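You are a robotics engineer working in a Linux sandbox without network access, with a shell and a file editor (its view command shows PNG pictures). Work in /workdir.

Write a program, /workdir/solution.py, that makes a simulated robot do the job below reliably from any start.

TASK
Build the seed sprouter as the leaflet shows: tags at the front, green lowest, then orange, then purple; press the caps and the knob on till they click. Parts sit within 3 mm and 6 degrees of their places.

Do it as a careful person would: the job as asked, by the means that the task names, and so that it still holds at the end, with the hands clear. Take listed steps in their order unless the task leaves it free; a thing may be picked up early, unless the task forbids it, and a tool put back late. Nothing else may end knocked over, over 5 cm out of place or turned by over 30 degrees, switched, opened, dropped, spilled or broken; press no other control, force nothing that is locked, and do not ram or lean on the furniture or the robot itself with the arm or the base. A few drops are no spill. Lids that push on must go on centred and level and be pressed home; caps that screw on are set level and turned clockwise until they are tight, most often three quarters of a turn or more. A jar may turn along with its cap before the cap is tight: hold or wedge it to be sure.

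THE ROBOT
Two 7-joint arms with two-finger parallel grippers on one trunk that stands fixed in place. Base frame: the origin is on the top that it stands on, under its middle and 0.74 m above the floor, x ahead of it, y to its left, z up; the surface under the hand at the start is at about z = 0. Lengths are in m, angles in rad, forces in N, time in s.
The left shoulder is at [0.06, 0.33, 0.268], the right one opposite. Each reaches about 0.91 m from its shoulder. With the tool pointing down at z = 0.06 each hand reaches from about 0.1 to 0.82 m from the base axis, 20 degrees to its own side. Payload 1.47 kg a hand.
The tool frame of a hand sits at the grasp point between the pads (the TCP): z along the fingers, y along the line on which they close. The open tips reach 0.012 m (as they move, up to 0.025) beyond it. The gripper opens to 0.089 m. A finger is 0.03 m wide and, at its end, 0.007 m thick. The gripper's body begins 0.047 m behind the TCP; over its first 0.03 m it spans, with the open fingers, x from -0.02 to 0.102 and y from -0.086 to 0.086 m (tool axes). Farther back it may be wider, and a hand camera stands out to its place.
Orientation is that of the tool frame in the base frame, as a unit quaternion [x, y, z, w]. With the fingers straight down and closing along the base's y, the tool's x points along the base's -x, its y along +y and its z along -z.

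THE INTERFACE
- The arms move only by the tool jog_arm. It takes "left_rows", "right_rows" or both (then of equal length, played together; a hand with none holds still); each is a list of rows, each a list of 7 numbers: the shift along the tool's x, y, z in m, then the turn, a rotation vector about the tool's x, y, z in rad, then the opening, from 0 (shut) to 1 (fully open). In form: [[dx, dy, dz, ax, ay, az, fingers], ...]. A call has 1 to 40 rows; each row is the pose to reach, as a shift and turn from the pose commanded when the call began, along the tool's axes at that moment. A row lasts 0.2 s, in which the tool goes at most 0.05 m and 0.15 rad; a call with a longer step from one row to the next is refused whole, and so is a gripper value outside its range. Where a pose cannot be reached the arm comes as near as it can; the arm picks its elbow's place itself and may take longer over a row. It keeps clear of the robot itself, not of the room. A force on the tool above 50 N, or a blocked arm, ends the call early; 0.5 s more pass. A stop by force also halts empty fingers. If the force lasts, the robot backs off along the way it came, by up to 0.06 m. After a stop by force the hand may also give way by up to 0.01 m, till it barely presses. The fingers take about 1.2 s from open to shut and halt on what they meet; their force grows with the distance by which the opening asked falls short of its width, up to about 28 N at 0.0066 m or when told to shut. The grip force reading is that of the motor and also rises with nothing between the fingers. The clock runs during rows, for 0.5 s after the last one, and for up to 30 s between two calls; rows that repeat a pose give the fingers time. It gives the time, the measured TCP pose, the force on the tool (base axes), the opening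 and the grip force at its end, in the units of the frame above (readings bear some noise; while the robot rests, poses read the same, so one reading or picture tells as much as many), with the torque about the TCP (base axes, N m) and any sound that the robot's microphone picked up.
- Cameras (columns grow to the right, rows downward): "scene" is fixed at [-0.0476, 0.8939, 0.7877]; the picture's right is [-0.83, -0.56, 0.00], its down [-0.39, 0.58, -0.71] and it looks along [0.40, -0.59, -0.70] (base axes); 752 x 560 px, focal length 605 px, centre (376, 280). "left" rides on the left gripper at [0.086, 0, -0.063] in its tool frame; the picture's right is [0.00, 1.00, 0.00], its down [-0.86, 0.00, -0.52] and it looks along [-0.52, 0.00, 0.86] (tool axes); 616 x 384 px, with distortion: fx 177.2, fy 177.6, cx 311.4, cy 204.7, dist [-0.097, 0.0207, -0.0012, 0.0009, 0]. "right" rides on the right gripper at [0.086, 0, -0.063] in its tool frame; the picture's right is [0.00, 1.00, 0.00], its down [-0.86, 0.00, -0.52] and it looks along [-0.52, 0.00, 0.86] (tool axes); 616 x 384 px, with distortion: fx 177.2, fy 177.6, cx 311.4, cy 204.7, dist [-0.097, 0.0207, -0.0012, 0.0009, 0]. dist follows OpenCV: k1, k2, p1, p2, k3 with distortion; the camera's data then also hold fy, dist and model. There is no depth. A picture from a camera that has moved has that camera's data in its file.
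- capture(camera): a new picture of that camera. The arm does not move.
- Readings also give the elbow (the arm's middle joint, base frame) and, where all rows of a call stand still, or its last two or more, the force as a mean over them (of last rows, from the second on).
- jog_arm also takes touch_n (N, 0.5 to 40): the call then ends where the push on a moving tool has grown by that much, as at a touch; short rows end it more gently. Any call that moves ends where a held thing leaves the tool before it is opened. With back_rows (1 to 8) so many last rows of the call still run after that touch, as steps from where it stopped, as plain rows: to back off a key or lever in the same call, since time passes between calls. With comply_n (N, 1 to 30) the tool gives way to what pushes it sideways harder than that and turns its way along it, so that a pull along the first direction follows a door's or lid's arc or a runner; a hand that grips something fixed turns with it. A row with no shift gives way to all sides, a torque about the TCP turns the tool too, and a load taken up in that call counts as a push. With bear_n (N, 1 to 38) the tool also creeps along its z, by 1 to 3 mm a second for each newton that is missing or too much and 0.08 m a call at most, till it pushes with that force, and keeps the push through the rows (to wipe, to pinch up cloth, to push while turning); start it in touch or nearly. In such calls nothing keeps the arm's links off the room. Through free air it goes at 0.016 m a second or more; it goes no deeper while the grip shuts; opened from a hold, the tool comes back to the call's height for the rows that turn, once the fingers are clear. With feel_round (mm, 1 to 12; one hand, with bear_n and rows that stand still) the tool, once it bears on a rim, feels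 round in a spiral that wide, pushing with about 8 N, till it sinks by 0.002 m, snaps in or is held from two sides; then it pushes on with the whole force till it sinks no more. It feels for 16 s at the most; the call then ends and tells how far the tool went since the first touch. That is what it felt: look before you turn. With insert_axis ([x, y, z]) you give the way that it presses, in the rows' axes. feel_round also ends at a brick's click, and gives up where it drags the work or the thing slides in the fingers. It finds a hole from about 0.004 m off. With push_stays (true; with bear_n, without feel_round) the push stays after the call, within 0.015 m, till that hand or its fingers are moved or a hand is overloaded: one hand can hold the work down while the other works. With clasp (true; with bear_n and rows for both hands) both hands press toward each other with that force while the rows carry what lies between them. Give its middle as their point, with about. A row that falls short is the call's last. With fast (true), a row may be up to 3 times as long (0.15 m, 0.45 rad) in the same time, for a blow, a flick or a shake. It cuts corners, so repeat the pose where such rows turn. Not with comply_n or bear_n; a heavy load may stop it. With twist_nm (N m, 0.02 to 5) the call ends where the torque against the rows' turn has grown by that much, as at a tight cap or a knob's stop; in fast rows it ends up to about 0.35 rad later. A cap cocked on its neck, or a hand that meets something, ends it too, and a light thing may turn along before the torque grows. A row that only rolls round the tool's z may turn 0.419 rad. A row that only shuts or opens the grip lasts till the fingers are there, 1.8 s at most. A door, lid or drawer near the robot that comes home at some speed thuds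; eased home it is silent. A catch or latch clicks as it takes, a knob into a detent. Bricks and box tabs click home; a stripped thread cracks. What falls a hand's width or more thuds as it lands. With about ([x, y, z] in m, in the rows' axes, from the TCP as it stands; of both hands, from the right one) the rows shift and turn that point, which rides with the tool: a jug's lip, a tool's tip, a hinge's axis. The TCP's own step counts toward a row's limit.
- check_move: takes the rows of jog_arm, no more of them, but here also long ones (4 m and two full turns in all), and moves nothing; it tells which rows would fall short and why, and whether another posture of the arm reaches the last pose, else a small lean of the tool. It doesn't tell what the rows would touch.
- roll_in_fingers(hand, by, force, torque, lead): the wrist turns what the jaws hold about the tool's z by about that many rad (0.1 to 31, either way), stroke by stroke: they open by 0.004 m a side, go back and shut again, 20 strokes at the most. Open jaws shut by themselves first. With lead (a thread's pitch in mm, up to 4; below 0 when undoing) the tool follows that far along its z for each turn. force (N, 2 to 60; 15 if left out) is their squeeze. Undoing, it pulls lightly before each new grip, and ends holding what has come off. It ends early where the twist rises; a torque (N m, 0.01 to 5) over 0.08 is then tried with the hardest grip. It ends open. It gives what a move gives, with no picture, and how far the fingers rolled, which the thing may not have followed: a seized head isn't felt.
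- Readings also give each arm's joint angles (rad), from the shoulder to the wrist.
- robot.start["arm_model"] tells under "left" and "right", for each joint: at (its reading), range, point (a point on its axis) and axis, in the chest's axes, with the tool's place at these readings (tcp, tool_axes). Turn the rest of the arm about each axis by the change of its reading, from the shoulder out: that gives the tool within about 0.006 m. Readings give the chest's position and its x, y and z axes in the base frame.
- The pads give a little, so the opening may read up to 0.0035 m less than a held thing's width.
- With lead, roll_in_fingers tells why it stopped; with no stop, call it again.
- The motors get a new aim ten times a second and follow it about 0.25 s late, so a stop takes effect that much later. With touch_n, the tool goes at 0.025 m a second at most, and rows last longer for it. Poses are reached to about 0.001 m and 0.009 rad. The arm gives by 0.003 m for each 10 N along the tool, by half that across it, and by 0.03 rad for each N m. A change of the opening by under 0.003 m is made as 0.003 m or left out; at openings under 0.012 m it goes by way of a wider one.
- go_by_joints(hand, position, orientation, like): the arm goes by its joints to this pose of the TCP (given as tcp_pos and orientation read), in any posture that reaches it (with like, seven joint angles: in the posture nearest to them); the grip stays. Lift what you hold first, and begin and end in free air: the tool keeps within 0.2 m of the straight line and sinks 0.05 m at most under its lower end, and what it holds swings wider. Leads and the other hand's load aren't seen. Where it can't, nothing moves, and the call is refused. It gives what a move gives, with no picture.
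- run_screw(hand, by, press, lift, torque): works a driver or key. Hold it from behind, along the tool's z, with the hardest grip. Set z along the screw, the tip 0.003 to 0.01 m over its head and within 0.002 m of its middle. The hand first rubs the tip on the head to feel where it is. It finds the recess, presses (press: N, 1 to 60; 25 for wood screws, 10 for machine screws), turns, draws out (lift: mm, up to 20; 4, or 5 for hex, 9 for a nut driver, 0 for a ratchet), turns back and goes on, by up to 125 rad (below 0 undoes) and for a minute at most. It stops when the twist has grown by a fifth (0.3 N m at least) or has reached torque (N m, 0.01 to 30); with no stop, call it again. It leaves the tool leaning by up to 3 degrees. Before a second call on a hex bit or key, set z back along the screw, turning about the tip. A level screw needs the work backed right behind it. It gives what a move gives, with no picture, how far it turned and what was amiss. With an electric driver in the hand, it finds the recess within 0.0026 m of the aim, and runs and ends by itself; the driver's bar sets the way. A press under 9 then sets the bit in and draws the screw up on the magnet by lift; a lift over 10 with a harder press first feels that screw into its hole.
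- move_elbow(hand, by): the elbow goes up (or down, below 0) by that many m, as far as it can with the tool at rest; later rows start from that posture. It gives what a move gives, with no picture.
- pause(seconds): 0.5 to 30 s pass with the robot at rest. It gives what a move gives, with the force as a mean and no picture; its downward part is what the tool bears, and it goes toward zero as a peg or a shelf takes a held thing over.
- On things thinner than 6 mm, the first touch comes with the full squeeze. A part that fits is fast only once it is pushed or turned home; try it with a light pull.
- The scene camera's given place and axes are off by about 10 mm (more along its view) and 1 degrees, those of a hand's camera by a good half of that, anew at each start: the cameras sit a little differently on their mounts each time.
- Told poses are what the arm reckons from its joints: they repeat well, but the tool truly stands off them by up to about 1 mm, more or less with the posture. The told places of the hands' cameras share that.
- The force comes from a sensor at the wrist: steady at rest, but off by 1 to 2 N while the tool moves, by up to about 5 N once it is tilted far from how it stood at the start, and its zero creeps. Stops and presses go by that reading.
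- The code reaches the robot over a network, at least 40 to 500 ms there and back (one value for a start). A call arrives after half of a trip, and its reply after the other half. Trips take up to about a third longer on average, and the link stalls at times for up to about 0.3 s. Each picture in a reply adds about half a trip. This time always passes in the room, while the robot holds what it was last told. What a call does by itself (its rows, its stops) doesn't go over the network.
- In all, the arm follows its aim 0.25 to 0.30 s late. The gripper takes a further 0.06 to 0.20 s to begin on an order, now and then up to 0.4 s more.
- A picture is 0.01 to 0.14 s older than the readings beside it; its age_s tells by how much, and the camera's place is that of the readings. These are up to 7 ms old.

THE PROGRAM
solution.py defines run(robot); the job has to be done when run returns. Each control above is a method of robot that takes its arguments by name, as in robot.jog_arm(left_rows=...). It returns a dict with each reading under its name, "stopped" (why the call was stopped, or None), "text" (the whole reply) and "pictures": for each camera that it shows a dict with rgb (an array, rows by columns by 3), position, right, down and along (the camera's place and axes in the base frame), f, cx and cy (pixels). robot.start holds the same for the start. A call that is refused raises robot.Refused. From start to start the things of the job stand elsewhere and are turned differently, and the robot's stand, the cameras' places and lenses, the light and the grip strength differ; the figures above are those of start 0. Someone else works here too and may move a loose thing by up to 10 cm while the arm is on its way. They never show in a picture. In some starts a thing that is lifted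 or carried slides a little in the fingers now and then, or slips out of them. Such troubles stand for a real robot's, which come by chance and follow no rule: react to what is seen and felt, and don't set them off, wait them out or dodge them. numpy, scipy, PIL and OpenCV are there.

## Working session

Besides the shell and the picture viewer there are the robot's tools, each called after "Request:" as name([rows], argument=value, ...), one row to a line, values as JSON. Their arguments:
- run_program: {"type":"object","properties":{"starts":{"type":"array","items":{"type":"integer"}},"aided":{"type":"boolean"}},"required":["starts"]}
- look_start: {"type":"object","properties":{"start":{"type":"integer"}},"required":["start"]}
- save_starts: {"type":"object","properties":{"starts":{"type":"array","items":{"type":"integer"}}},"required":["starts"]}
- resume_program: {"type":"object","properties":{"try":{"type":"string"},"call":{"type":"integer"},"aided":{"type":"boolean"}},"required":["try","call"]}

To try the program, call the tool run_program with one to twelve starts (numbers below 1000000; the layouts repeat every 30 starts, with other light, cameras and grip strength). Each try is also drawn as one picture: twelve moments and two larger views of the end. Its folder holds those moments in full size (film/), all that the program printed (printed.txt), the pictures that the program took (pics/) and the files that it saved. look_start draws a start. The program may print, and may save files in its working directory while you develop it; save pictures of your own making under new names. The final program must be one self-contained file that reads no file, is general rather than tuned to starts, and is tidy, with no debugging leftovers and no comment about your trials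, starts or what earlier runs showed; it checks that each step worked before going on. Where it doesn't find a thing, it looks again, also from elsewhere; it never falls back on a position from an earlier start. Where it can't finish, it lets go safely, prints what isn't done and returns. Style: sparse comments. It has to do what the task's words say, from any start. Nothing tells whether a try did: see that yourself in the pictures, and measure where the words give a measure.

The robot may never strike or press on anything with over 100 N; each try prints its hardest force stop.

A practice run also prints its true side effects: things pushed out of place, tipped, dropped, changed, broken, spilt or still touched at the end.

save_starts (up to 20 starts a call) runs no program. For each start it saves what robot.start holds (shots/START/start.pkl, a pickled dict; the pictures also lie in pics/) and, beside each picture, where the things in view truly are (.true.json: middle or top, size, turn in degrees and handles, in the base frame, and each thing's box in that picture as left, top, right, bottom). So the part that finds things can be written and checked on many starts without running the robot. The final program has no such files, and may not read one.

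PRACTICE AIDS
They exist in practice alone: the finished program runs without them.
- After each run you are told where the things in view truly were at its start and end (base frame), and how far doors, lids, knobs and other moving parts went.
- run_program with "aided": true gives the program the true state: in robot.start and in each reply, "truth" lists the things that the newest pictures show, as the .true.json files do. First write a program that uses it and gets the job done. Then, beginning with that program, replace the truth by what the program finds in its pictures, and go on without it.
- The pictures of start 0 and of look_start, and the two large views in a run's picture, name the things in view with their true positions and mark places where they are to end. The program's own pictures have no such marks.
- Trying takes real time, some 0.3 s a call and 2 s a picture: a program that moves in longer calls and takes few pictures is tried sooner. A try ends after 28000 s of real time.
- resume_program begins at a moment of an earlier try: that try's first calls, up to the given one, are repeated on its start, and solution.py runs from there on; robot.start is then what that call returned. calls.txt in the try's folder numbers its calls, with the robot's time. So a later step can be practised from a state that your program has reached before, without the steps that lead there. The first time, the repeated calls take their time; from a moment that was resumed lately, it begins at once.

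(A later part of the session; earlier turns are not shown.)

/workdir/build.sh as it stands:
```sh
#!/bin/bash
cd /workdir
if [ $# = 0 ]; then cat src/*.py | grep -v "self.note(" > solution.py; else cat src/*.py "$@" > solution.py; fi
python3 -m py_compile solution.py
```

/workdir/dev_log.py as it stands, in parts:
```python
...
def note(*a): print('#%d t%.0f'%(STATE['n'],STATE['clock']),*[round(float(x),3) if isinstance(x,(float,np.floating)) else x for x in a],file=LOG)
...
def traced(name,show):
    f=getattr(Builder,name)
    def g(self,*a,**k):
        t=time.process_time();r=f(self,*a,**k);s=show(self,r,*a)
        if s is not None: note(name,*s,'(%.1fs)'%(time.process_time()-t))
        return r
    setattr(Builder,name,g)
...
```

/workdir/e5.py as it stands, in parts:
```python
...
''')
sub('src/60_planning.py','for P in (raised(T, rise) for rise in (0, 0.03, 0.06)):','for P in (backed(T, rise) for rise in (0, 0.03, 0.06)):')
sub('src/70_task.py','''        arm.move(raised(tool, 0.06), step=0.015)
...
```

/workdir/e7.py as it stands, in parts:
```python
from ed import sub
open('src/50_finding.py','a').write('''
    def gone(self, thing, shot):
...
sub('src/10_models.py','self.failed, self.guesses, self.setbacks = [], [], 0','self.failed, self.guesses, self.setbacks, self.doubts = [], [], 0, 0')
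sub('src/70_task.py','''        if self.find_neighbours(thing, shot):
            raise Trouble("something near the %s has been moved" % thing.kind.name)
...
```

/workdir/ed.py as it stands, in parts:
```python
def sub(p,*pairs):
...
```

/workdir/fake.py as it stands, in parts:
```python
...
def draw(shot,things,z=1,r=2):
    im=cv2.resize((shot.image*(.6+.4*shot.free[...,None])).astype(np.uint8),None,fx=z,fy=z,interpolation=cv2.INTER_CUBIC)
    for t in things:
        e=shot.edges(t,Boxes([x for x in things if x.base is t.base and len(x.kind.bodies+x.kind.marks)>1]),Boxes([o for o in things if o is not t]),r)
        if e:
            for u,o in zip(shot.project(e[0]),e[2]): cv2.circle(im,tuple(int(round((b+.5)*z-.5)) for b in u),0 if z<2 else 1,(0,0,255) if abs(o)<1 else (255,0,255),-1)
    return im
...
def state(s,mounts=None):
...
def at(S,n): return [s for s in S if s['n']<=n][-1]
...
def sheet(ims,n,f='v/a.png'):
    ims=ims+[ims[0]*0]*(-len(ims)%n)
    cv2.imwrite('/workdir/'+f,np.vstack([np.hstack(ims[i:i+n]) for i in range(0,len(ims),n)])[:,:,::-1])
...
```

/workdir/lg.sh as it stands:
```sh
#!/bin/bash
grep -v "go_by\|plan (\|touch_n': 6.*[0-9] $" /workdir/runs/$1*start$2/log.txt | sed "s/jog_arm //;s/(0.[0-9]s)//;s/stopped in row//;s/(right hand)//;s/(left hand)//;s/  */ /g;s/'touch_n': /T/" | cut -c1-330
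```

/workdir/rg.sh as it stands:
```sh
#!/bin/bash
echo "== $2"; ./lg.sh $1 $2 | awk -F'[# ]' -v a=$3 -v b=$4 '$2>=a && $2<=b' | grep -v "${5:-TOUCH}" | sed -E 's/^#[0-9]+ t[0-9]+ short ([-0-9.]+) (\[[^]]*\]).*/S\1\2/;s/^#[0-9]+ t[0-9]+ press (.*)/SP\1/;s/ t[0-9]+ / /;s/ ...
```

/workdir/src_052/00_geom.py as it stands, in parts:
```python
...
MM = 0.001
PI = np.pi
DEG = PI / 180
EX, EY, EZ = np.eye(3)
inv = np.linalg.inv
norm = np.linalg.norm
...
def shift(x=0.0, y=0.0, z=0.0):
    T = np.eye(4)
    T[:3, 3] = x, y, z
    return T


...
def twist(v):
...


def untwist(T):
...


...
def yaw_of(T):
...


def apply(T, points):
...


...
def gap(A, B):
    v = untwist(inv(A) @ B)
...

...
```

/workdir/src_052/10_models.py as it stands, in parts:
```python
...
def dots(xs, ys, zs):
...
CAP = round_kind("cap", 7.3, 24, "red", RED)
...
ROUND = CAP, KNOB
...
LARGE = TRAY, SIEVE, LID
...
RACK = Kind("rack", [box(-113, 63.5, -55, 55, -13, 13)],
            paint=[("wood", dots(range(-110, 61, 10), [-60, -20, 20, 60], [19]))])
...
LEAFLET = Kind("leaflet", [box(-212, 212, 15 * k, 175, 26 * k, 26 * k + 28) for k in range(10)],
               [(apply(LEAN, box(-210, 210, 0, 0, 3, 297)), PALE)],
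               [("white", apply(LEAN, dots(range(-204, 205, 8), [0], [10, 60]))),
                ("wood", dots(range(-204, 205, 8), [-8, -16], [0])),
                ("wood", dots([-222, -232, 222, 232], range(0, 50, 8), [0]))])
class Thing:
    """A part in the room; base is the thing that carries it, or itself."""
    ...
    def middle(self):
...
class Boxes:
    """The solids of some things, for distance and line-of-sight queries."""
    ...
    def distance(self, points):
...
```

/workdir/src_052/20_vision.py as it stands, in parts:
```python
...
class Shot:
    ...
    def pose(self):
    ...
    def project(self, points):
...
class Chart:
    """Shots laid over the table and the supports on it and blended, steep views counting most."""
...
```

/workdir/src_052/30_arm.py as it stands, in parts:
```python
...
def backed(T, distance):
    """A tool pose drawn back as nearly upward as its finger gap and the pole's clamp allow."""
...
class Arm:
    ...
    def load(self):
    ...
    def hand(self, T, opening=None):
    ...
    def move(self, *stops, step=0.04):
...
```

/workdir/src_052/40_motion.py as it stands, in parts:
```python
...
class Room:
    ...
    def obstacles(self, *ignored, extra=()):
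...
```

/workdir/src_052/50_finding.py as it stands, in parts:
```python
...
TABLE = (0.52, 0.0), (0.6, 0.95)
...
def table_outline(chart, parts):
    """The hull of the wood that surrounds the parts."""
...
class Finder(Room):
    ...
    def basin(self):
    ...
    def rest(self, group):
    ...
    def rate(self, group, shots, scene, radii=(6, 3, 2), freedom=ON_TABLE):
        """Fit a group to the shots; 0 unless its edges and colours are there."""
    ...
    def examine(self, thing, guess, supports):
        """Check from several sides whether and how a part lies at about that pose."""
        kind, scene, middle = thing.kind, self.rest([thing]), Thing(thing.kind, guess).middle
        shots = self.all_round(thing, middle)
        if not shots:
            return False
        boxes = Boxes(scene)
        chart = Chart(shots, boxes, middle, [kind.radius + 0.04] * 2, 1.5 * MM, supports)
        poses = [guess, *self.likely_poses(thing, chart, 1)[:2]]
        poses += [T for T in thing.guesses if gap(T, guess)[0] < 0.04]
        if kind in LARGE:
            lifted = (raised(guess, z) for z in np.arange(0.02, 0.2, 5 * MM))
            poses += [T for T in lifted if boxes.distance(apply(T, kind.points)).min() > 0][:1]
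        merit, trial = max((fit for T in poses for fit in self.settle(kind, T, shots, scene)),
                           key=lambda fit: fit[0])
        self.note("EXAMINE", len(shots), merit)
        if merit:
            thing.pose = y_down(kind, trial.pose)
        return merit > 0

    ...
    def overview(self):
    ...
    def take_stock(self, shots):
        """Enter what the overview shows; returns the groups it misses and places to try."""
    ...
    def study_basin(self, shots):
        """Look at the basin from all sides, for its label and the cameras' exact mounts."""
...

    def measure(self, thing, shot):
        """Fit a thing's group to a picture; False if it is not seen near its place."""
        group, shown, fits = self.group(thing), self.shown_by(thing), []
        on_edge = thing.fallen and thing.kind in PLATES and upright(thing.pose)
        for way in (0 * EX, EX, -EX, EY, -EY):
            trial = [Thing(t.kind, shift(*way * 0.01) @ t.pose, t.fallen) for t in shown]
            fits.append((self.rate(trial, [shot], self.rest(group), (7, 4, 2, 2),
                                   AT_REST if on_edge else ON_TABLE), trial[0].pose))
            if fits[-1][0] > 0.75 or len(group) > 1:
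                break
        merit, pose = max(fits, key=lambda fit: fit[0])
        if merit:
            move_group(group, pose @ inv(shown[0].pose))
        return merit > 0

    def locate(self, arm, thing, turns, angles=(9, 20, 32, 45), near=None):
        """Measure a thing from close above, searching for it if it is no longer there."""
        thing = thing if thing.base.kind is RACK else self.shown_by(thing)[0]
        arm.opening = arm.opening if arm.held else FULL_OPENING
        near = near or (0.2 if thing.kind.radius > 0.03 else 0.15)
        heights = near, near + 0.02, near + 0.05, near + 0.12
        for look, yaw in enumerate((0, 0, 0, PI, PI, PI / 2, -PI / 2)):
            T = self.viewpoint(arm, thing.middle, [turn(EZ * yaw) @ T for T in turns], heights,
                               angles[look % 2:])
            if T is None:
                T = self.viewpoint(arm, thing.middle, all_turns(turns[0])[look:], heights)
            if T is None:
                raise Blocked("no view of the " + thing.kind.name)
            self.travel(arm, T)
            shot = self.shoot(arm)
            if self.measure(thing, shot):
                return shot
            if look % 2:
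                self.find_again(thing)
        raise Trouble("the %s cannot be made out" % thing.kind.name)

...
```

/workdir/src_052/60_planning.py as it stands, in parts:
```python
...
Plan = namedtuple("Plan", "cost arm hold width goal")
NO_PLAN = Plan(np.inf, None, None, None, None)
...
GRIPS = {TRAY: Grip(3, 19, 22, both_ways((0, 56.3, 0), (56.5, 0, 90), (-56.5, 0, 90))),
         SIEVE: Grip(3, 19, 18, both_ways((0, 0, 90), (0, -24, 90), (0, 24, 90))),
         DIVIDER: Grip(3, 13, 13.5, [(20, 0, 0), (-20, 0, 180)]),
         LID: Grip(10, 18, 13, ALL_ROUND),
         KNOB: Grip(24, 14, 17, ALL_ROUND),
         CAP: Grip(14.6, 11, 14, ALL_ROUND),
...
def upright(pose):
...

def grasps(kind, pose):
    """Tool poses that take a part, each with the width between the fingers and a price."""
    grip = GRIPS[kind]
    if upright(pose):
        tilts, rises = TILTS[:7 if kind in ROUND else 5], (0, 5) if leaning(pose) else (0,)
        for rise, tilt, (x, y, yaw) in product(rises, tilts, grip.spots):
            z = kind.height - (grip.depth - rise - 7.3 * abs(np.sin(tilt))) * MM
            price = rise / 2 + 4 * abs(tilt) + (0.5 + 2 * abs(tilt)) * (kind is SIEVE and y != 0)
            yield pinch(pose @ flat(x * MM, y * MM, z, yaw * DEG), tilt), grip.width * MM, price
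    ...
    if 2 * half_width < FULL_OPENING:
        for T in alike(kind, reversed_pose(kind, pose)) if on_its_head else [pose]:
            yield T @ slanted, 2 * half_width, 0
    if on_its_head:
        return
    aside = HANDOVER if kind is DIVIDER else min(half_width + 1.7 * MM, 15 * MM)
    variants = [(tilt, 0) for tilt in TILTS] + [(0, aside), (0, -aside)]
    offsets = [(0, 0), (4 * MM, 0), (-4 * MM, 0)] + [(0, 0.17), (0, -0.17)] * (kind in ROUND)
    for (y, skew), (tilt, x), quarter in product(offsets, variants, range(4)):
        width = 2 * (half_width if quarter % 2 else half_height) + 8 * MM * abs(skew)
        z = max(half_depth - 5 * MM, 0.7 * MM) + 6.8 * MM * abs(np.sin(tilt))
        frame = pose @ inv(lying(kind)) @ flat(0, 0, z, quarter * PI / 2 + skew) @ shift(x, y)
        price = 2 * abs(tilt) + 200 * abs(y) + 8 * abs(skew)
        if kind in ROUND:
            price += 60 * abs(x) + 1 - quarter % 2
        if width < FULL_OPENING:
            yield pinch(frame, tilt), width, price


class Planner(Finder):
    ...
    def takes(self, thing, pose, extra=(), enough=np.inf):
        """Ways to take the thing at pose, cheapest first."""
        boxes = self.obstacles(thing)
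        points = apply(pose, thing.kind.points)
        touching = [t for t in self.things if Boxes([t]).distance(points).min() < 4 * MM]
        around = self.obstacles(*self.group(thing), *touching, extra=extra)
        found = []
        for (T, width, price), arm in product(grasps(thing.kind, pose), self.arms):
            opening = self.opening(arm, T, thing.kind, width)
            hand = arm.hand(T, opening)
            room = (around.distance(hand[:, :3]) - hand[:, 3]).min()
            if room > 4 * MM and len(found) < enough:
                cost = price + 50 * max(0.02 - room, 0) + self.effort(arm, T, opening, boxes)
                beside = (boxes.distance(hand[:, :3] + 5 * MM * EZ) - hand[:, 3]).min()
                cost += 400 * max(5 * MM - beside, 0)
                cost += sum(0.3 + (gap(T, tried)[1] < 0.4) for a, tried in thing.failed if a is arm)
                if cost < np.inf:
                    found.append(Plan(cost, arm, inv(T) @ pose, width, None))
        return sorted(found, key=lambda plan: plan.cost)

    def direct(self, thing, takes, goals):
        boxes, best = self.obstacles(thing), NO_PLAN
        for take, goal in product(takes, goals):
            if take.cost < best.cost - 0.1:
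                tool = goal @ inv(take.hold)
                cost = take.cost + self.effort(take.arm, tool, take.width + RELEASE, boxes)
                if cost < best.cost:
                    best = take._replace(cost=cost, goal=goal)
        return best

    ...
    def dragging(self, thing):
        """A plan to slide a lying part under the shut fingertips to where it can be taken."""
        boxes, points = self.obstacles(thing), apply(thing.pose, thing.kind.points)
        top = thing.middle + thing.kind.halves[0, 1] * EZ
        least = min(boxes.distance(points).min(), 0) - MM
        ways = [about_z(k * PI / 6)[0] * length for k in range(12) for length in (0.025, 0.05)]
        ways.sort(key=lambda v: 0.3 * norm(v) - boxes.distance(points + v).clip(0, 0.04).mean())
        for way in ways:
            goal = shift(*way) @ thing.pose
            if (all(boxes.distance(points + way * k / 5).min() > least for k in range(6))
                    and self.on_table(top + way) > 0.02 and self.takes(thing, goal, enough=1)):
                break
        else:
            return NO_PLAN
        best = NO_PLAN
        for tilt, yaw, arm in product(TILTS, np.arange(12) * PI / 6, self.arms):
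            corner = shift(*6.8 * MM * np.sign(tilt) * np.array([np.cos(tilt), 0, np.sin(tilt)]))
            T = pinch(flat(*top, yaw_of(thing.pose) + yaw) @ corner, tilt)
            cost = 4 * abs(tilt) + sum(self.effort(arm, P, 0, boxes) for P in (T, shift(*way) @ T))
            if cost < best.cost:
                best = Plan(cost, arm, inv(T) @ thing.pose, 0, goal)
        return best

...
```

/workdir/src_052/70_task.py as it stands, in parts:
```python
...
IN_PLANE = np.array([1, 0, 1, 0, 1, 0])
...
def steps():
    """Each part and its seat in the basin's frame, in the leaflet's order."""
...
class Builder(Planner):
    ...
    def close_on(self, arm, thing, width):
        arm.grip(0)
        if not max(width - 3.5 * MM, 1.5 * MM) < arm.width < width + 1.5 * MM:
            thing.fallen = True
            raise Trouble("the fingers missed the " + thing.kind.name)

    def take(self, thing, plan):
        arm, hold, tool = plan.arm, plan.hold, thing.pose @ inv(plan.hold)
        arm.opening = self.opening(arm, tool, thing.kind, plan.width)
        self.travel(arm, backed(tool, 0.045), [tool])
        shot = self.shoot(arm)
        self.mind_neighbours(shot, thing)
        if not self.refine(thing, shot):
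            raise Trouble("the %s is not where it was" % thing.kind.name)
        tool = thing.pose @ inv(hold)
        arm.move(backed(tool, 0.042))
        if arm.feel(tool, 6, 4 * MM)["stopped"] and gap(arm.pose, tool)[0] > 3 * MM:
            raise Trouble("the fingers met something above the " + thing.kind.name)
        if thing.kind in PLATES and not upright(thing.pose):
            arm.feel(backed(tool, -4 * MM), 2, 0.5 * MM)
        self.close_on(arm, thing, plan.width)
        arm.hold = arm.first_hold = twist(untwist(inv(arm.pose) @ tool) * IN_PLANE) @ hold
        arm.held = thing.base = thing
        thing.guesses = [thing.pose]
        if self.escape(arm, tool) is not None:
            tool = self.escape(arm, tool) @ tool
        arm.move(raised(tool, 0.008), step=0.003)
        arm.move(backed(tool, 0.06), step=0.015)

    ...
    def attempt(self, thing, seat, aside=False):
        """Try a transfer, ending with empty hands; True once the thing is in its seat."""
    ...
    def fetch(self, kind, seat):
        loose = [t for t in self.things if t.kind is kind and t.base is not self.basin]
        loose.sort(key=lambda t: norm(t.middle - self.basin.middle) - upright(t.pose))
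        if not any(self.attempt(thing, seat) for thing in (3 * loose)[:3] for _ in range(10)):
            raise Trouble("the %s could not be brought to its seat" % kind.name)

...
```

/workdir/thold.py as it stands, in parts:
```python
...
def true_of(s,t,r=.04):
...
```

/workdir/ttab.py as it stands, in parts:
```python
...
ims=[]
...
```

View /workdir/v/a.png

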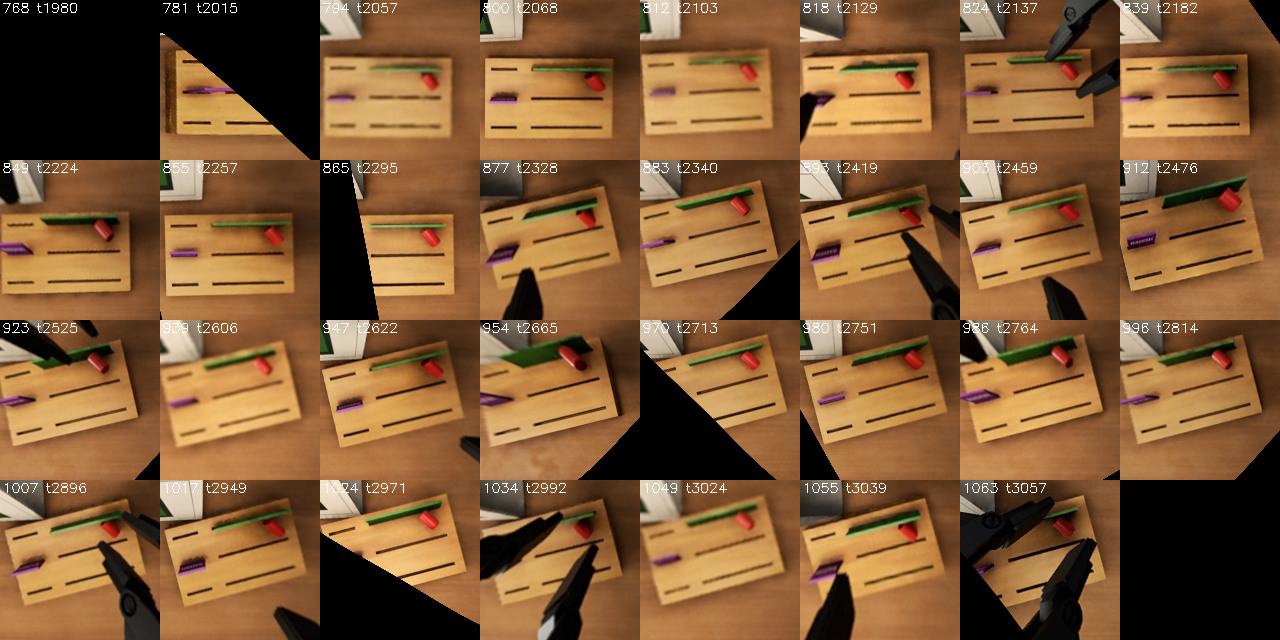

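```bash
cd /workdir && cat > e8.py <<'E'
from ed import sub
sub('src/60_planning.py','''    for (y, skew), (tilt, x), quarter in product(offsets, variants, range(4)):
        width = 2 * (half_width if quarter % 2 else half_height) + 8 * MM * abs(skew)
''','''    # Held across its corners, a round part can at least be lifted out of a tight spot.
    askew = [(0, 0.45), (0, -0.45), (0, PI / 4)] * (kind in ROUND)
    ways = [*product(offsets, variants), *product(askew, variants[:3])]
    for ((y, skew), (tilt, x)), quarter in product(ways, range(4)):
        across, along = (half_width, half_height) if quarter % 2 else (half_height, half_width)
        width = 2 * (across * np.cos(skew) + along * abs(np.sin(skew)) - MM * bool(skew))
''','200 * abs(y) + 8 * abs(skew)','200 * abs(y) + min(8 * abs(skew), 1.6)',
'''        """A plan to slide a lying part under the shut fingertips to where it can be taken."""
        boxes, points = self.obstacles(thing), apply(thing.pose, thing.kind.points)
''','''        """A plan to slide a part over the table, under the fingertips, to where it can be taken."""
        boxes, points = self.obstacles(thing), apply(thing.pose, thing.kind.points)
        if points[:, 2].min() > 3 * MM:
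            return NO_PLAN
''')
sub('src/70_task.py','''        if not max(width - 3.5 * MM, 1.5 * MM) < arm.width''','''        least = GRIPS[thing.kind].width * MM if thing.kind in ROUND else width
        if not max(least - 3.5 * MM, 1.5 * MM) < arm.width''')
sub('src/50_finding.py','''            return False
        boxes = Boxes(scene)
''','''            return False
        for other in [t for t in scene if t.base is t and t.kind in (RACK, *LARGE)]:
            if Boxes([other]).distance(middle[None])[0] < kind.radius + 0.02:
                self.measure(other, shots)
        boxes = Boxes(scene)
''','''    def measure(self, thing, shot):
        """Fit a thing's group to a picture; False if it is not seen near its place."""''','''    def measure(self, thing, shots):
        """Fit a thing's group to pictures; False if it is not seen near its place."""''',
'self.rate(trial, [shot], self.rest(group), (7, 4, 2, 2),','self.rate(trial, shots, self.rest(group), (7, 4, 2, 2),',
'if self.measure(thing, shot):','if self.measure(thing, [shot]):')
E
python3 e8.py && cat > dev_fresh.py <<'E'


traced('measure',lambda s,r,t,sh:(t.kind.name,r,t.pose[:3,3]*1000,yaw_of(t.pose)/DEG) if len(sh)>1 else None)
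traced('close_on',lambda s,r,arm,t,w:(w*1000,arm.width*1000))
def _run(robot):
    st=pickle.load(open('/workdir/shots/24/start.pkl','rb'))
    pics={s:robot.capture(camera=s)['pictures'][s] for s in ('left','right')}
    st.update(robot.start);st['pictures']=pics;robot.start=st
    W=Builder(robot)
    shots=W.overview();missing,hints=W.take_stock(shots)
    W.table=table_outline(Chart(shots,W.obstacles(),*TABLE,0.01),[t for t in W.things if t.kind is not LEAFLET])
    W.study_basin(shots)
    for t in W.things: note(t.kind.name,t.pose[:3,3]*1000,yaw_of(t.pose)/DEG)
    cap=Thing(CAP,shift(.49,-.25));W.things.append(cap);cap.astray=True
    for _ in range(8):
        W.attempt(cap,dict(steps())[CAP],aside=True)
        if upright(cap.pose) and not cap.astray: break
E
./build.sh dev_log.py dev_fresh.py
```

```text
(no output)
```

Request:
resume_program(try="052_start204", call=175, aided=true)

```text
start 204: the program ran to its end; ended at 713 s after 85 calls; force stops 0; side effects: none; picture: runs/053_start204/film.png
truly, at the start (base frame, m): sprouter basin middle [0.413, 0.173, 0.023], turned 91.0 degrees; sprouting tray middle [0.313, 0.325, 0.021], turned -90.0 degrees; seed sieve middle [0.311, 0.012, 0.014], turned 170.0 degrees; sieve divider middle [0.427, -0.215, 0.017], turned -107.0 degrees; mung tag middle [0.528, -0.155, 0.019], turned -107.0 degrees; sprouting tray middle [0.527, 0.344, 0.021], turned -106.0 degrees; seed sieve middle [0.464, -0.006, 0.014], turned -155.0 degrees; sieve divider middle [0.465, -0.227, 0.017], turned -107.0 degrees; lentil tag middle [0.451, -0.132, 0.019], turned -107.0 degrees; seed sieve middle [0.262, -0.16, 0.014], turned -103.0 degrees; sieve divider middle [0.503, -0.238, 0.017], turned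 -107.0 degrees; radish tag middle [0.49, -0.143, 0.019], turned -107.0 degrees; sprouting tray middle [0.304, 0.508, 0.021], turned -118.0 degrees; sprouter lid middle [0.601, 0.559, 0.013], turned -172.0 degrees; siphon cap middle [0.14, 0.237, 0.008], turned 151.0 degrees; siphon cap middle [0.183, 0.135, 0.008], turned -166.0 degrees
truly, at the end (base frame, m): sprouter basin middle [0.413, 0.173, 0.023], turned 91.0 degrees; sprouting tray middle [0.313, 0.325, 0.021], turned -90.0 degrees; seed sieve middle [0.311, 0.012, 0.014], turned 170.0 degrees; sieve divider middle [0.432, -0.217, 0.017], turned -105.0 degrees; mung tag middle [0.532, -0.154, 0.019], turned -105.0 degrees; sprouting tray middle [0.527, 0.344, 0.021], turned -106.0 degrees; seed sieve middle [0.464, -0.006, 0.014], turned -155.0 degrees; sieve divider middle [0.47, -0.228, 0.017], turned -105.0 degrees; lentil tag middle [0.454, -0.133, 0.019], turned -105.0 degrees; seed sieve middle [0.262, -0.16, 0.014], turned -103.0 degrees; sieve divider middle [0.509, -0.239, 0.017], turned -105.0 degrees; radish tag middle [0.493, -0.144, 0.019], turned -105.0 degrees; sprouting tray middle [0.304, 0.508, 0.021], turned -118.0 degrees; sprouter lid middle [0.601, 0.559, 0.013], turned -172.0 degrees; siphon cap middle [0.486, -0.265, 0.02], turned 110.0 degrees; siphon cap middle [0.35, -0.349, 0.012], turned -156.0 degrees
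```

```bash
cd /workdir && ./rg.sh 053 204 0 999 'rate\|tray\|sieve\|tag\|divider' | cut -c1-220 | tail -42
```

```text
== 204
#23 take_stock ['cap', 'cap'] [array([-1.12, 2.69, 15.65, 16.89, -6.4 , -2.83]), array([ -0.1 , -8.31, -1.41, -18.28, -3.03, -4.22])] (12.9s)
#40 face basin True 18 
#40 study_basin [array([-0.8 , 0.91, 14.82, 12.43, -6.85, -4.81]), array([ 0.25, -7.91, -1.27, -16.87, -4.97, -2.57])] (3.1s)
#40 leaflet [574.27 31.24 0. ] -87.207
#40 basin [413.19 173.29 0. ] 91.329
#40 lid [599.43 558.4 0. ] 8.26
#40 rack [ 470.43 -228.01 0. ] -105.069
#40 knob [242.41 229.29 -0. ] 45.722
#40 cap [ 333.47 -348.05 7.3 ] -98.875
#40 FELL [ 490. -250. 0.]
#42 overlook 0.49 -0.25 
#42 looks (0.35, [196, 53, 7]) (0.27, [487, -268, 20]) (0.26, [202, 47, 12])
#50 looks (0.63, [201, 49, 12]) (0.23, [201, 52, 7])
#50 EXAMINE 4 0.793
#50 find_part [201. 49. 12.] tilt 0 err [-149. 398. 0.] true tilt 0 (4.3s)
#50 plan cap left 0.185 False [0.2 0.07 0. ]
#54 mouth 0.352 False 0.139
#54 seen 24.01 3.142
#54 plan cap right 1.023 False [ 0.59 -0.29 0.01]
#57 mouth 0.393 True 0.151
#57 seen 0.936 0.0
#59 refine cap 0.938 [ 0.68 -0.36 17.86]
#62 close_on 14.6 14.3 
#68 right {T2} pos [ 589.7 -281.6 27.5] F [0, -0.3, 0] w 0.014 18 : TOUCH
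#68 down 0.793
#70 plan cap right 0.518 False [0.2 0.07 0. ]
#73 seen 1.786 0.005
#75 refine cap 0.931 [0.48 0. 0. ]
#78 close_on 14.6 15.0 
#83 right {T2} pos [217.1 85.1 32.2] F [0.2, -0.5, 1] w 0.015 19 : TOUCH
#83 down -0.503
#85 end
```

```bash
cd /workdir && sed -i 's|^    cap=Thing(CAP,shift(.49|    W.things=[t for t in W.things if t.kind is not CAP]+[Thing(CAP,shift(.201,.049)),Thing(CAP,shift(.35,-.349))]\n&|' dev_fresh.py && ./build.sh dev_log.py dev_fresh.py
```

```text
(no output)
```

Request:
resume_program(try="052_start204", call=175, aided=true)

```text
start 204: the program ran to its end; ended at 724 s after 92 calls; force stops 0; side effects: none; picture: runs/054_start204/film.png
truly, at the start (base frame, m): sprouter basin middle [0.413, 0.173, 0.023], turned 91.0 degrees; sprouting tray middle [0.313, 0.325, 0.021], turned -90.0 degrees; seed sieve middle [0.311, 0.012, 0.014], turned 170.0 degrees; sieve divider middle [0.427, -0.215, 0.017], turned -107.0 degrees; mung tag middle [0.528, -0.155, 0.019], turned -107.0 degrees; sprouting tray middle [0.527, 0.344, 0.021], turned -106.0 degrees; seed sieve middle [0.464, -0.006, 0.014], turned -155.0 degrees; sieve divider middle [0.465, -0.227, 0.017], turned -107.0 degrees; lentil tag middle [0.451, -0.132, 0.019], turned -107.0 degrees; seed sieve middle [0.262, -0.16, 0.014], turned -103.0 degrees; sieve divider middle [0.503, -0.238, 0.017], turned -107.0 degrees; radish tag middle [0.49, -0.143, 0.019], turned -107.0 degrees; sprouting tray middle [0.304, 0.508, 0.021], turned -118.0 degrees; sprouter lid middle [0.601, 0.559, 0.013], turned -172.0 degrees; siphon cap middle [0.14, 0.237, 0.008], turned 151.0 degrees; siphon cap middle [0.183, 0.135, 0.008], turned -166.0 degrees
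truly, at the end (base frame, m): sprouter basin middle [0.413, 0.173, 0.023], turned 91.0 degrees; sprouting tray middle [0.313, 0.325, 0.021], turned -90.0 degrees; seed sieve middle [0.311, 0.012, 0.014], turned 170.0 degrees; sieve divider middle [0.432, -0.217, 0.017], turned -105.0 degrees; mung tag middle [0.532, -0.154, 0.019], turned -105.0 degrees; sprouting tray middle [0.527, 0.344, 0.021], turned -106.0 degrees; seed sieve middle [0.464, -0.006, 0.014], turned -155.0 degrees; sieve divider middle [0.47, -0.227, 0.017], turned -105.0 degrees; lentil tag middle [0.455, -0.133, 0.019], turned -105.0 degrees; seed sieve middle [0.262, -0.16, 0.014], turned -103.0 degrees; sieve divider middle [0.51, -0.238, 0.017], turned -105.0 degrees; radish tag middle [0.493, -0.144, 0.019], turned -105.0 degrees; sprouting tray middle [0.304, 0.508, 0.021], turned -118.0 degrees; sprouter lid middle [0.601, 0.559, 0.013], turned -172.0 degrees; siphon cap middle [0.488, -0.261, 0.02], turned 117.0 degrees; siphon cap middle [0.35, -0.349, 0.012], turned -156.0 degrees
Setback: no way to take the cap.
Setback: no way to take the cap.
Setback: no way to take the cap.
Setback: no way to take the cap.
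Setback: no way to take the cap.
Setback: the fingers met something above the cap.
Setback: the fingers met something above the cap.
Setback: no way to take the cap.
```

```bash
cd /workdir && ./rg.sh 054 204 41 999 'rate\|tray\|sieve\|tag\|divider' | cut -c1-200 | tail -42
```

```text
== 204
#42 overlook 0.49 -0.25 
#42 looks (0.35, [490, -268, 20]) (0.28, [490, -271, 25]) (0.08, [472, -271, 20])
#50 measure rack True [ 470.16 -227.62 -0. ] -105.483 
#50 looks (0.66, [486, -267, 20]) (0.17, [489, -267, 25])
#50 EXAMINE 4 0.725
#50 find_part [ 488. -266. 19.] tilt 92 err [ 1. 0. -1.] true tilt 88 (4.2s)
#52 mouth 1.991 False 0.172
#52 TROUBLE no way to take the cap
#52 TROUBLE no way to take the cap
#52 FELL [ 476.74 -271.21 19.28]
#54 overlook 0.488 -0.266 
#54 looks (0.64, [488, -266, 25]) (0.58, [488, -266, 20]) (0.15, [470, -269, 20])
#62 measure rack True [ 470.58 -227.93 -0. ] -105.132 
#62 looks (0.59, [487, -267, 20]) (0.2, [487, -267, 25])
#62 EXAMINE 4 0.708
#62 find_part [ 488. -266. 19.] tilt 98 err [ 1. 0. -1.] true tilt 88 (3.9s)
#64 mouth 1.251 False 0.17
#64 TROUBLE no way to take the cap
#64 TROUBLE no way to take the cap
#64 TROUBLE no way to take the cap
#64 FELL [ 478.43 -271.08 20.34]
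#66 overlook 0.489 -0.266 
#66 looks (0.49, [486, -269, 25]) (0.39, [486, -266, 20]) (0.11, [219, 34, 12])
#74 measure rack True [ 470.34 -227.88 -0. ] -105.514 
#74 looks (0.66, [488, -267, 20]) (0.11, [487, -267, 25])
#74 EXAMINE 4 0.766
#74 find_part [ 488. -265. 20.] tilt 90 err [1. 1. 0.] true tilt 88 (4.2s)
#76 mouth 1.497 False 0.128
#76 plan cap right 5.662 False [ 0.38 -0.11 0.01]
#78 seen 2.978 0.0
#80 refine cap 0.684 [ 3.11 0. -0. ]
#82 right {T6} pos [ 497. -275.1 52. ] F [-0.9, -0.3, 2] w 0.035 11 : TOUCH
#82 TROUBLE the fingers met something above the cap
#84 plan cap right 4.983 False [ 0.59 -0.29 0.01]
#86 seen 4.31 0.084
#88 refine cap 0.862 [ 0.2 -0. 0. ]
#90 right {T6} pos [ 496.5 -270.2 52.6] F [-0.2, -1, 2.8] w 0.035 10 : TOUCH
#90 TROUBLE the fingers met something above the cap
#92 TROUBLE no way to take the cap
#92 end
```

```bash
cd /workdir && ls runs/054_start204/pics | grep png | head -5 && cat > t204b.py <<'E'
from thold import *
import fake
def log54(r='054_start204'):
    d='/workdir/runs/'+r;S=pickle.load(open(d+'/shots.pkl','rb'))
    fs=sorted(glob.glob(d+'/pics/*_[lr]*.png'),key=lambda f:(int(f.split('/')[-1].split('_')[0]),f))
    for s,f in zip(S[::-1],fs[::-1]): s['d']='/workdir/runs/052_start204';s['f']=f
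    return S
if __name__=='__main__':
    S=log54();ims=[]
    for a,b in ((76,78),(78,80),(80,86),(86,88)):
        s=at(S,a);W,sh=state(s);W2,_=state(at(S,b));cap=W2.things[-1]
        x=true_of(s,cap);print(a,cap.middle*1e3,x and (x['centre'],x['yaw']),yaw_of(cap.pose)/DEG)
        z=5;u=(sh.project(cap.middle)+.5)*z
        ims.append(cv2.getRectSubPix(draw(sh,[cap],z),(260,260),(float(u[0]),float(u[1]))))
    sheet(ims,4)
E
python3 t204b.py
```

```text
214_left.png
215_right.png
219_left.png
221_left.png
224_left.png
76 [ 490.2 -265.    20.3] ([0.487, -0.266, 0.02], 109.0) -63.10322266508904
78 [ 487.2 -265.    20.3] ([0.487, -0.266, 0.02], 109.0) -63.09144246034175
80 [ 489.2 -268.6   20.3] ([0.487, -0.266, 0.02], 109.0) -67.55026531760598
86 [ 488.5 -263.4   20.3] ([0.487, -0.264, 0.02], 112.0) -62.74808177949421
```

View /workdir/v/a.png

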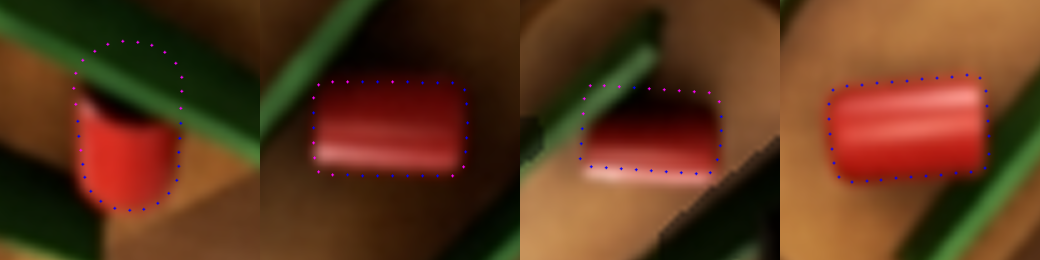

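```bash
cd /workdir && cat > e9.py <<'E'
from ed import sub
sub('src/60_planning.py','''    askew = [(0, 0.45), (0, -0.45), (0, PI / 4)] * (kind in ROUND)
    ways = [*product(offsets, variants), *product(askew, variants[:3])]
''','''    askew = [(0, skew * DEG) for skew in range(-40, 41, 10) if skew and kind in ROUND]
    ways = [*product(offsets, variants), *product(askew, [(0, 0), (0, 4 * MM), (0, -4 * MM)])]
''','''                beside = (boxes.distance(hand[:, :3] + 5 * MM * EZ) - hand[:, 3]).min()
                cost += 400 * max(5 * MM - beside, 0)
''','''                cost += 400 * max(5 * MM - room_beside(hand, boxes), 0)
''','''def grasps(kind, pose):''','''def room_beside(hand, boxes):
    return (boxes.distance(hand[:, :3] + 5 * MM * EZ) - hand[:, 3]).min()


def grasps(kind, pose):''','''    def direct(self, thing, takes, goals):''','''    def eased(self, arm, thing, tool):
        """A grasp shifted a little, if that keeps the fingers off what stands beside the thing."""
        boxes = self.obstacles(thing)
        poses = [shift(*way) @ tool for way in dots(range(-3, 4), range(-3, 4), [0])]
        return max(poses, key=lambda T: min(room_beside(arm.hand(T, arm.opening), boxes), 3 * MM)
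                   - 0.3 * gap(T, tool)[0])

    def direct(self, thing, takes, goals):''')
sub('src/70_task.py','''        tool = thing.pose @ inv(hold)
        arm.move(backed(tool, 0.042))
''','''        ideal = thing.pose @ inv(hold)
        tool = self.eased(arm, thing, ideal) if thing.fallen and thing.kind in ROUND else ideal
        arm.move(backed(tool, 0.042))
''','twist(untwist(inv(arm.pose) @ tool) * IN_PLANE) @ hold','twist(untwist(inv(arm.pose) @ ideal) * IN_PLANE) @ hold',
'''        loose = [t for t in self.things if t.kind is kind and t.base is not self.basin]
        loose.sort(key=lambda t: norm(t.middle - self.basin.middle) - upright(t.pose))
''','''        """Seat a part of that kind, by choice an upright one that hems in a fallen part."""
        loose = [t for t in self.things if t.kind is kind and t.base is not self.basin]
        fallen = Boxes([t for t in self.things if t.fallen and t.base is t and t not in loose])
        loose.sort(key=lambda t: (not upright(t.pose),
                                  fallen.distance(apply(t.pose, kind.points)).min() > 0.03,
                                  norm(t.middle - self.basin.middle)))
''')
E
python3 e9.py && ./build.sh dev_log.py dev_fresh.py
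```

```text
(no output)
```

Request:
resume_program(try="052_start204", call=175, aided=true)

```text
start 204: the program ran to its end; ended at 915 s after 146 calls; force stops 0; side effects: none; picture: runs/055_start204/film.png
truly, at the start (base frame, m): sprouter basin middle [0.413, 0.173, 0.023], turned 91.0 degrees; sprouting tray middle [0.313, 0.325, 0.021], turned -90.0 degrees; seed sieve middle [0.311, 0.012, 0.014], turned 170.0 degrees; sieve divider middle [0.427, -0.215, 0.017], turned -107.0 degrees; mung tag middle [0.528, -0.155, 0.019], turned -107.0 degrees; sprouting tray middle [0.527, 0.344, 0.021], turned -106.0 degrees; seed sieve middle [0.464, -0.006, 0.014], turned -155.0 degrees; sieve divider middle [0.465, -0.227, 0.017], turned -107.0 degrees; lentil tag middle [0.451, -0.132, 0.019], turned -107.0 degrees; seed sieve middle [0.262, -0.16, 0.014], turned -103.0 degrees; sieve divider middle [0.503, -0.238, 0.017], turned -107.0 degrees; radish tag middle [0.49, -0.143, 0.019], turned -107.0 degrees; sprouting tray middle [0.304, 0.508, 0.021], turned -118.0 degrees; sprouter lid middle [0.601, 0.559, 0.013], turned -172.0 degrees; siphon cap middle [0.14, 0.237, 0.008], turned 151.0 degrees; siphon cap middle [0.183, 0.135, 0.008], turned -166.0 degrees
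truly, at the end (base frame, m): sprouter basin middle [0.413, 0.173, 0.023], turned 91.0 degrees; sprouting tray middle [0.313, 0.325, 0.021], turned -90.0 degrees; seed sieve middle [0.311, 0.012, 0.014], turned 170.0 degrees; sieve divider middle [0.432, -0.217, 0.017], turned -105.0 degrees; mung tag middle [0.532, -0.153, 0.019], turned -105.0 degrees; sprouting tray middle [0.527, 0.344, 0.021], turned -106.0 degrees; seed sieve middle [0.464, -0.006, 0.014], turned -155.0 degrees; sieve divider middle [0.47, -0.227, 0.017], turned -105.0 degrees; lentil tag middle [0.454, -0.133, 0.019], turned -105.0 degrees; seed sieve middle [0.262, -0.16, 0.014], turned -103.0 degrees; sieve divider middle [0.51, -0.238, 0.017], turned -105.0 degrees; radish tag middle [0.493, -0.143, 0.019], turned -105.0 degrees; sprouting tray middle [0.304, 0.508, 0.021], turned -118.0 degrees; sprouter lid middle [0.601, 0.559, 0.013], turned -172.0 degrees; siphon cap middle [0.2, -0.05, 0.012], turned 22.0 degrees; siphon cap middle [0.35, -0.349, 0.012], turned -156.0 degrees
Setback: the fingers met something above the cap.
Setback: the fingers met something above the cap.
Setback: the fingers missed the cap.
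Setback: the fingers met something above the cap.
```

```bash
cd /workdir && ./rg.sh 055 204 41 999 'rate\|tray\|sieve\|tag\|divider\|looks' | cut -c1-200 | tail -42; grep "plan (" runs/055*/log.txt
```

```text
#58 TROUBLE the fingers met something above the cap
#60 plan cap right 4.946 False [ 0.59 -0.29 0.01]
#62 seen 3.248 0.075
#64 refine cap 0.9 [-0.1 -0. -0. ]
#66 right {T6} pos [ 498.9 -273.9 52.2] F [-0.4, 0, 1.5] w 0.035 10 : TOUCH
#66 TROUBLE the fingers met something above the cap
#68 FELL [ 476.93 -269.65 20.3 ]
#70 overlook 0.488 -0.265 
#78 measure rack True [ 470.71 -227.89 0. ] -105.149 
#78 EXAMINE 4 0.704
#78 find_part [ 488. -265. 20.] tilt 90 err [1. 0. 0.] true tilt 88 (4.2s)
#78 plan cap right 5.684 False [ 0.59 -0.29 0.01]
#80 seen 0.232 0.024
#82 refine cap 0.8 [ 0.47 -0. 0. ]
#85 TROUBLE the fingers missed the cap
#87 plan cap right 7.423 False [ 0.19 -0.04 0.01]
#89 seen 1.564 0.062
#92 refine cap 0.885 [-0.06 -0. 0. ]
#94 right {T6} pos [ 502.4 -276.2 46.6] F [-0.1, -0.4, 0.6] w 0.036 11 : TOUCH
#94 TROUBLE the fingers met something above the cap
#96 plan cap right 6.933 False [ 0.19 -0.04 0.01]
#98 seen 2.938 0.183
#98 plan cap right 6.918 False [ 0.19 -0.04 0.01]
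#100 seen 0.204 0.012
#102 refine cap 0.87 [ 0.02 -0. 0. ]
#105 close_on 22.644 15.0 
#110 right {T2} pos [197.1 -44.4 27.8] F [0.2, 0, 0.5] w 0.015 19 : TOUCH
#110 down 0.201
#116 mouth 0.36 False 0.126
#116 plan cap right 1.163 False [ 0.38 -0.11 0.01]
#120 seen 1.288 0.062
#122 refine cap 0.8 [-0.96 0. 0. ]
#125 close_on 14.6 15.0 
#130 right {T2} pos [374.9 -99.8 27.1] F [-0.1, -0.3, 0.4] w 0.015 20 : TOUCH
#130 down -0.099
#132 plan cap right 1.222 False [ 0.2 -0.05 0. ]
#134 seen 1.354 0.004
#136 refine cap 0.793 [0.65 0. 0. ]
#139 close_on 14.6 15.0 
#144 right {T2} pos [219.9 -50. 32.1] F [0.4, -0.1, 0.8] w 0.015 19 : TOUCH
#144 down -0.931
#146 end
#52 t606 plan (10.8s)
#60 t634 plan (14.2s)
#78 t684 plan (14.0s)
#87 t719 plan (14.6s)
#96 t755 plan (14.7s)
#98 t773 plan (14.9s)
#116 t827 plan (13.5s)
#132 t876 plan (2.8s)
```

```bash
cd /workdir && cat > e10.py <<'E'
from ed import sub
sub('src/60_planning.py','''            if room > 4 * MM and len(found) < enough:
''','''            if room > 4 * MM:
''','''                    found.append(Plan(cost, arm, inv(T) @ pose, width, None))
''','''                    found.append(Plan(cost, arm, inv(T) @ pose, width, None))
            if len(found) >= enough:
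                break
''')
E
python3 e10.py && ./build.sh && diff solution_052.py solution.py; awk 'length>100' solution.py; grep -nE "note\(|truth|open\(|pickle" solution.py; cp solution.py solution_056.py; cp -r src src_056
```

```text
1091a1092,1094
>         for other in [t for t in scene if t.base is t and t.kind in (RACK, *LARGE)]:
>             if Boxes([other]).distance(middle[None])[0] < kind.radius + 0.02:
>                 self.measure(other, shots)
1217,1218c1220,1221
<     def measure(self, thing, shot):
<         """Fit a thing's group to a picture; False if it is not seen near its place."""
---
>     def measure(self, thing, shots):
>         """Fit a thing's group to pictures; False if it is not seen near its place."""
1223c1226
<             fits.append((self.rate(trial, [shot], self.rest(group), (7, 4, 2, 2),
---
>             fits.append((self.rate(trial, shots, self.rest(group), (7, 4, 2, 2),
1247c1250
<             if self.measure(thing, shot):
---
>             if self.measure(thing, [shot]):
1307a1311,1314
> def room_beside(hand, boxes):
>     return (boxes.distance(hand[:, :3] + 5 * MM * EZ) - hand[:, 3]).min()
> 
> 
1331,1332c1338,1343
<     for (y, skew), (tilt, x), quarter in product(offsets, variants, range(4)):
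<         width = 2 * (half_width if quarter % 2 else half_height) + 8 * MM * abs(skew)
---
>     # Held across its corners, a round part can at least be lifted out of a tight spot.
>     askew = [(0, skew * DEG) for skew in range(-40, 41, 10) if skew and kind in ROUND]
>     ways = [*product(offsets, variants), *product(askew, [(0, 0), (0, 4 * MM), (0, -4 * MM)])]
>     for ((y, skew), (tilt, x)), quarter in product(ways, range(4)):
>         across, along = (half_width, half_height) if quarter % 2 else (half_height, half_width)
>         width = 2 * (across * np.cos(skew) + along * abs(np.sin(skew)) - MM * bool(skew))
1335c1346
<         price = 2 * abs(tilt) + 200 * abs(y) + 8 * abs(skew)
---
>         price = 2 * abs(tilt) + 200 * abs(y) + min(8 * abs(skew), 1.6)
1377c1388
<             if room > 4 * MM and len(found) < enough:
---
>             if room > 4 * MM:
1379,1380c1390
<                 beside = (boxes.distance(hand[:, :3] + 5 * MM * EZ) - hand[:, 3]).min()
<                 cost += 400 * max(5 * MM - beside, 0)
---
>                 cost += 400 * max(5 * MM - room_beside(hand, boxes), 0)
1383a1394,1395
>             if len(found) >= enough:
>                 break
1385a1398,1404
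>     def eased(self, arm, thing, tool):
>         """A grasp shifted a little, if that keeps the fingers off what stands beside the thing."""
>         boxes = self.obstacles(thing)
>         poses = [shift(*way) @ tool for way in dots(range(-3, 4), range(-3, 4), [0])]
>         return max(poses, key=lambda T: min(room_beside(arm.hand(T, arm.opening), boxes), 3 * MM)
>                    - 0.3 * gap(T, tool)[0])
> 
1437c1456
<         """A plan to slide a lying part under the shut fingertips to where it can be taken."""
---
>         """A plan to slide a part over the table, under the fingertips, to where it can be taken."""
1438a1458,1459
>         if points[:, 2].min() > 3 * MM:
>             return NO_PLAN
1567c1588,1589
<         if not max(width - 3.5 * MM, 1.5 * MM) < arm.width < width + 1.5 * MM:
---
>         least = GRIPS[thing.kind].width * MM if thing.kind in ROUND else width
>         if not max(least - 3.5 * MM, 1.5 * MM) < arm.width < width + 1.5 * MM:
1579c1601,1602
<         tool = thing.pose @ inv(hold)
---
>         ideal = thing.pose @ inv(hold)
>         tool = self.eased(arm, thing, ideal) if thing.fallen and thing.kind in ROUND else ideal
1586c1609
<         arm.hold = arm.first_hold = twist(untwist(inv(arm.pose) @ tool) * IN_PLANE) @ hold
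---
>         arm.hold = arm.first_hold = twist(untwist(inv(arm.pose) @ ideal) * IN_PLANE) @ hold
1831a1855
>         """Seat a part of that kind, by choice an upright one that hems in a fallen part."""
1833c1857,1860
<         loose.sort(key=lambda t: norm(t.middle - self.basin.middle) - upright(t.pose))
---
>         fallen = Boxes([t for t in self.things if t.fallen and t.base is t and t not in loose])
>         loose.sort(key=lambda t: (not upright(t.pose),
>                                   fallen.distance(apply(t.pose, kind.points)).min() > 0.03,
>                                   norm(t.middle - self.basin.middle)))
```

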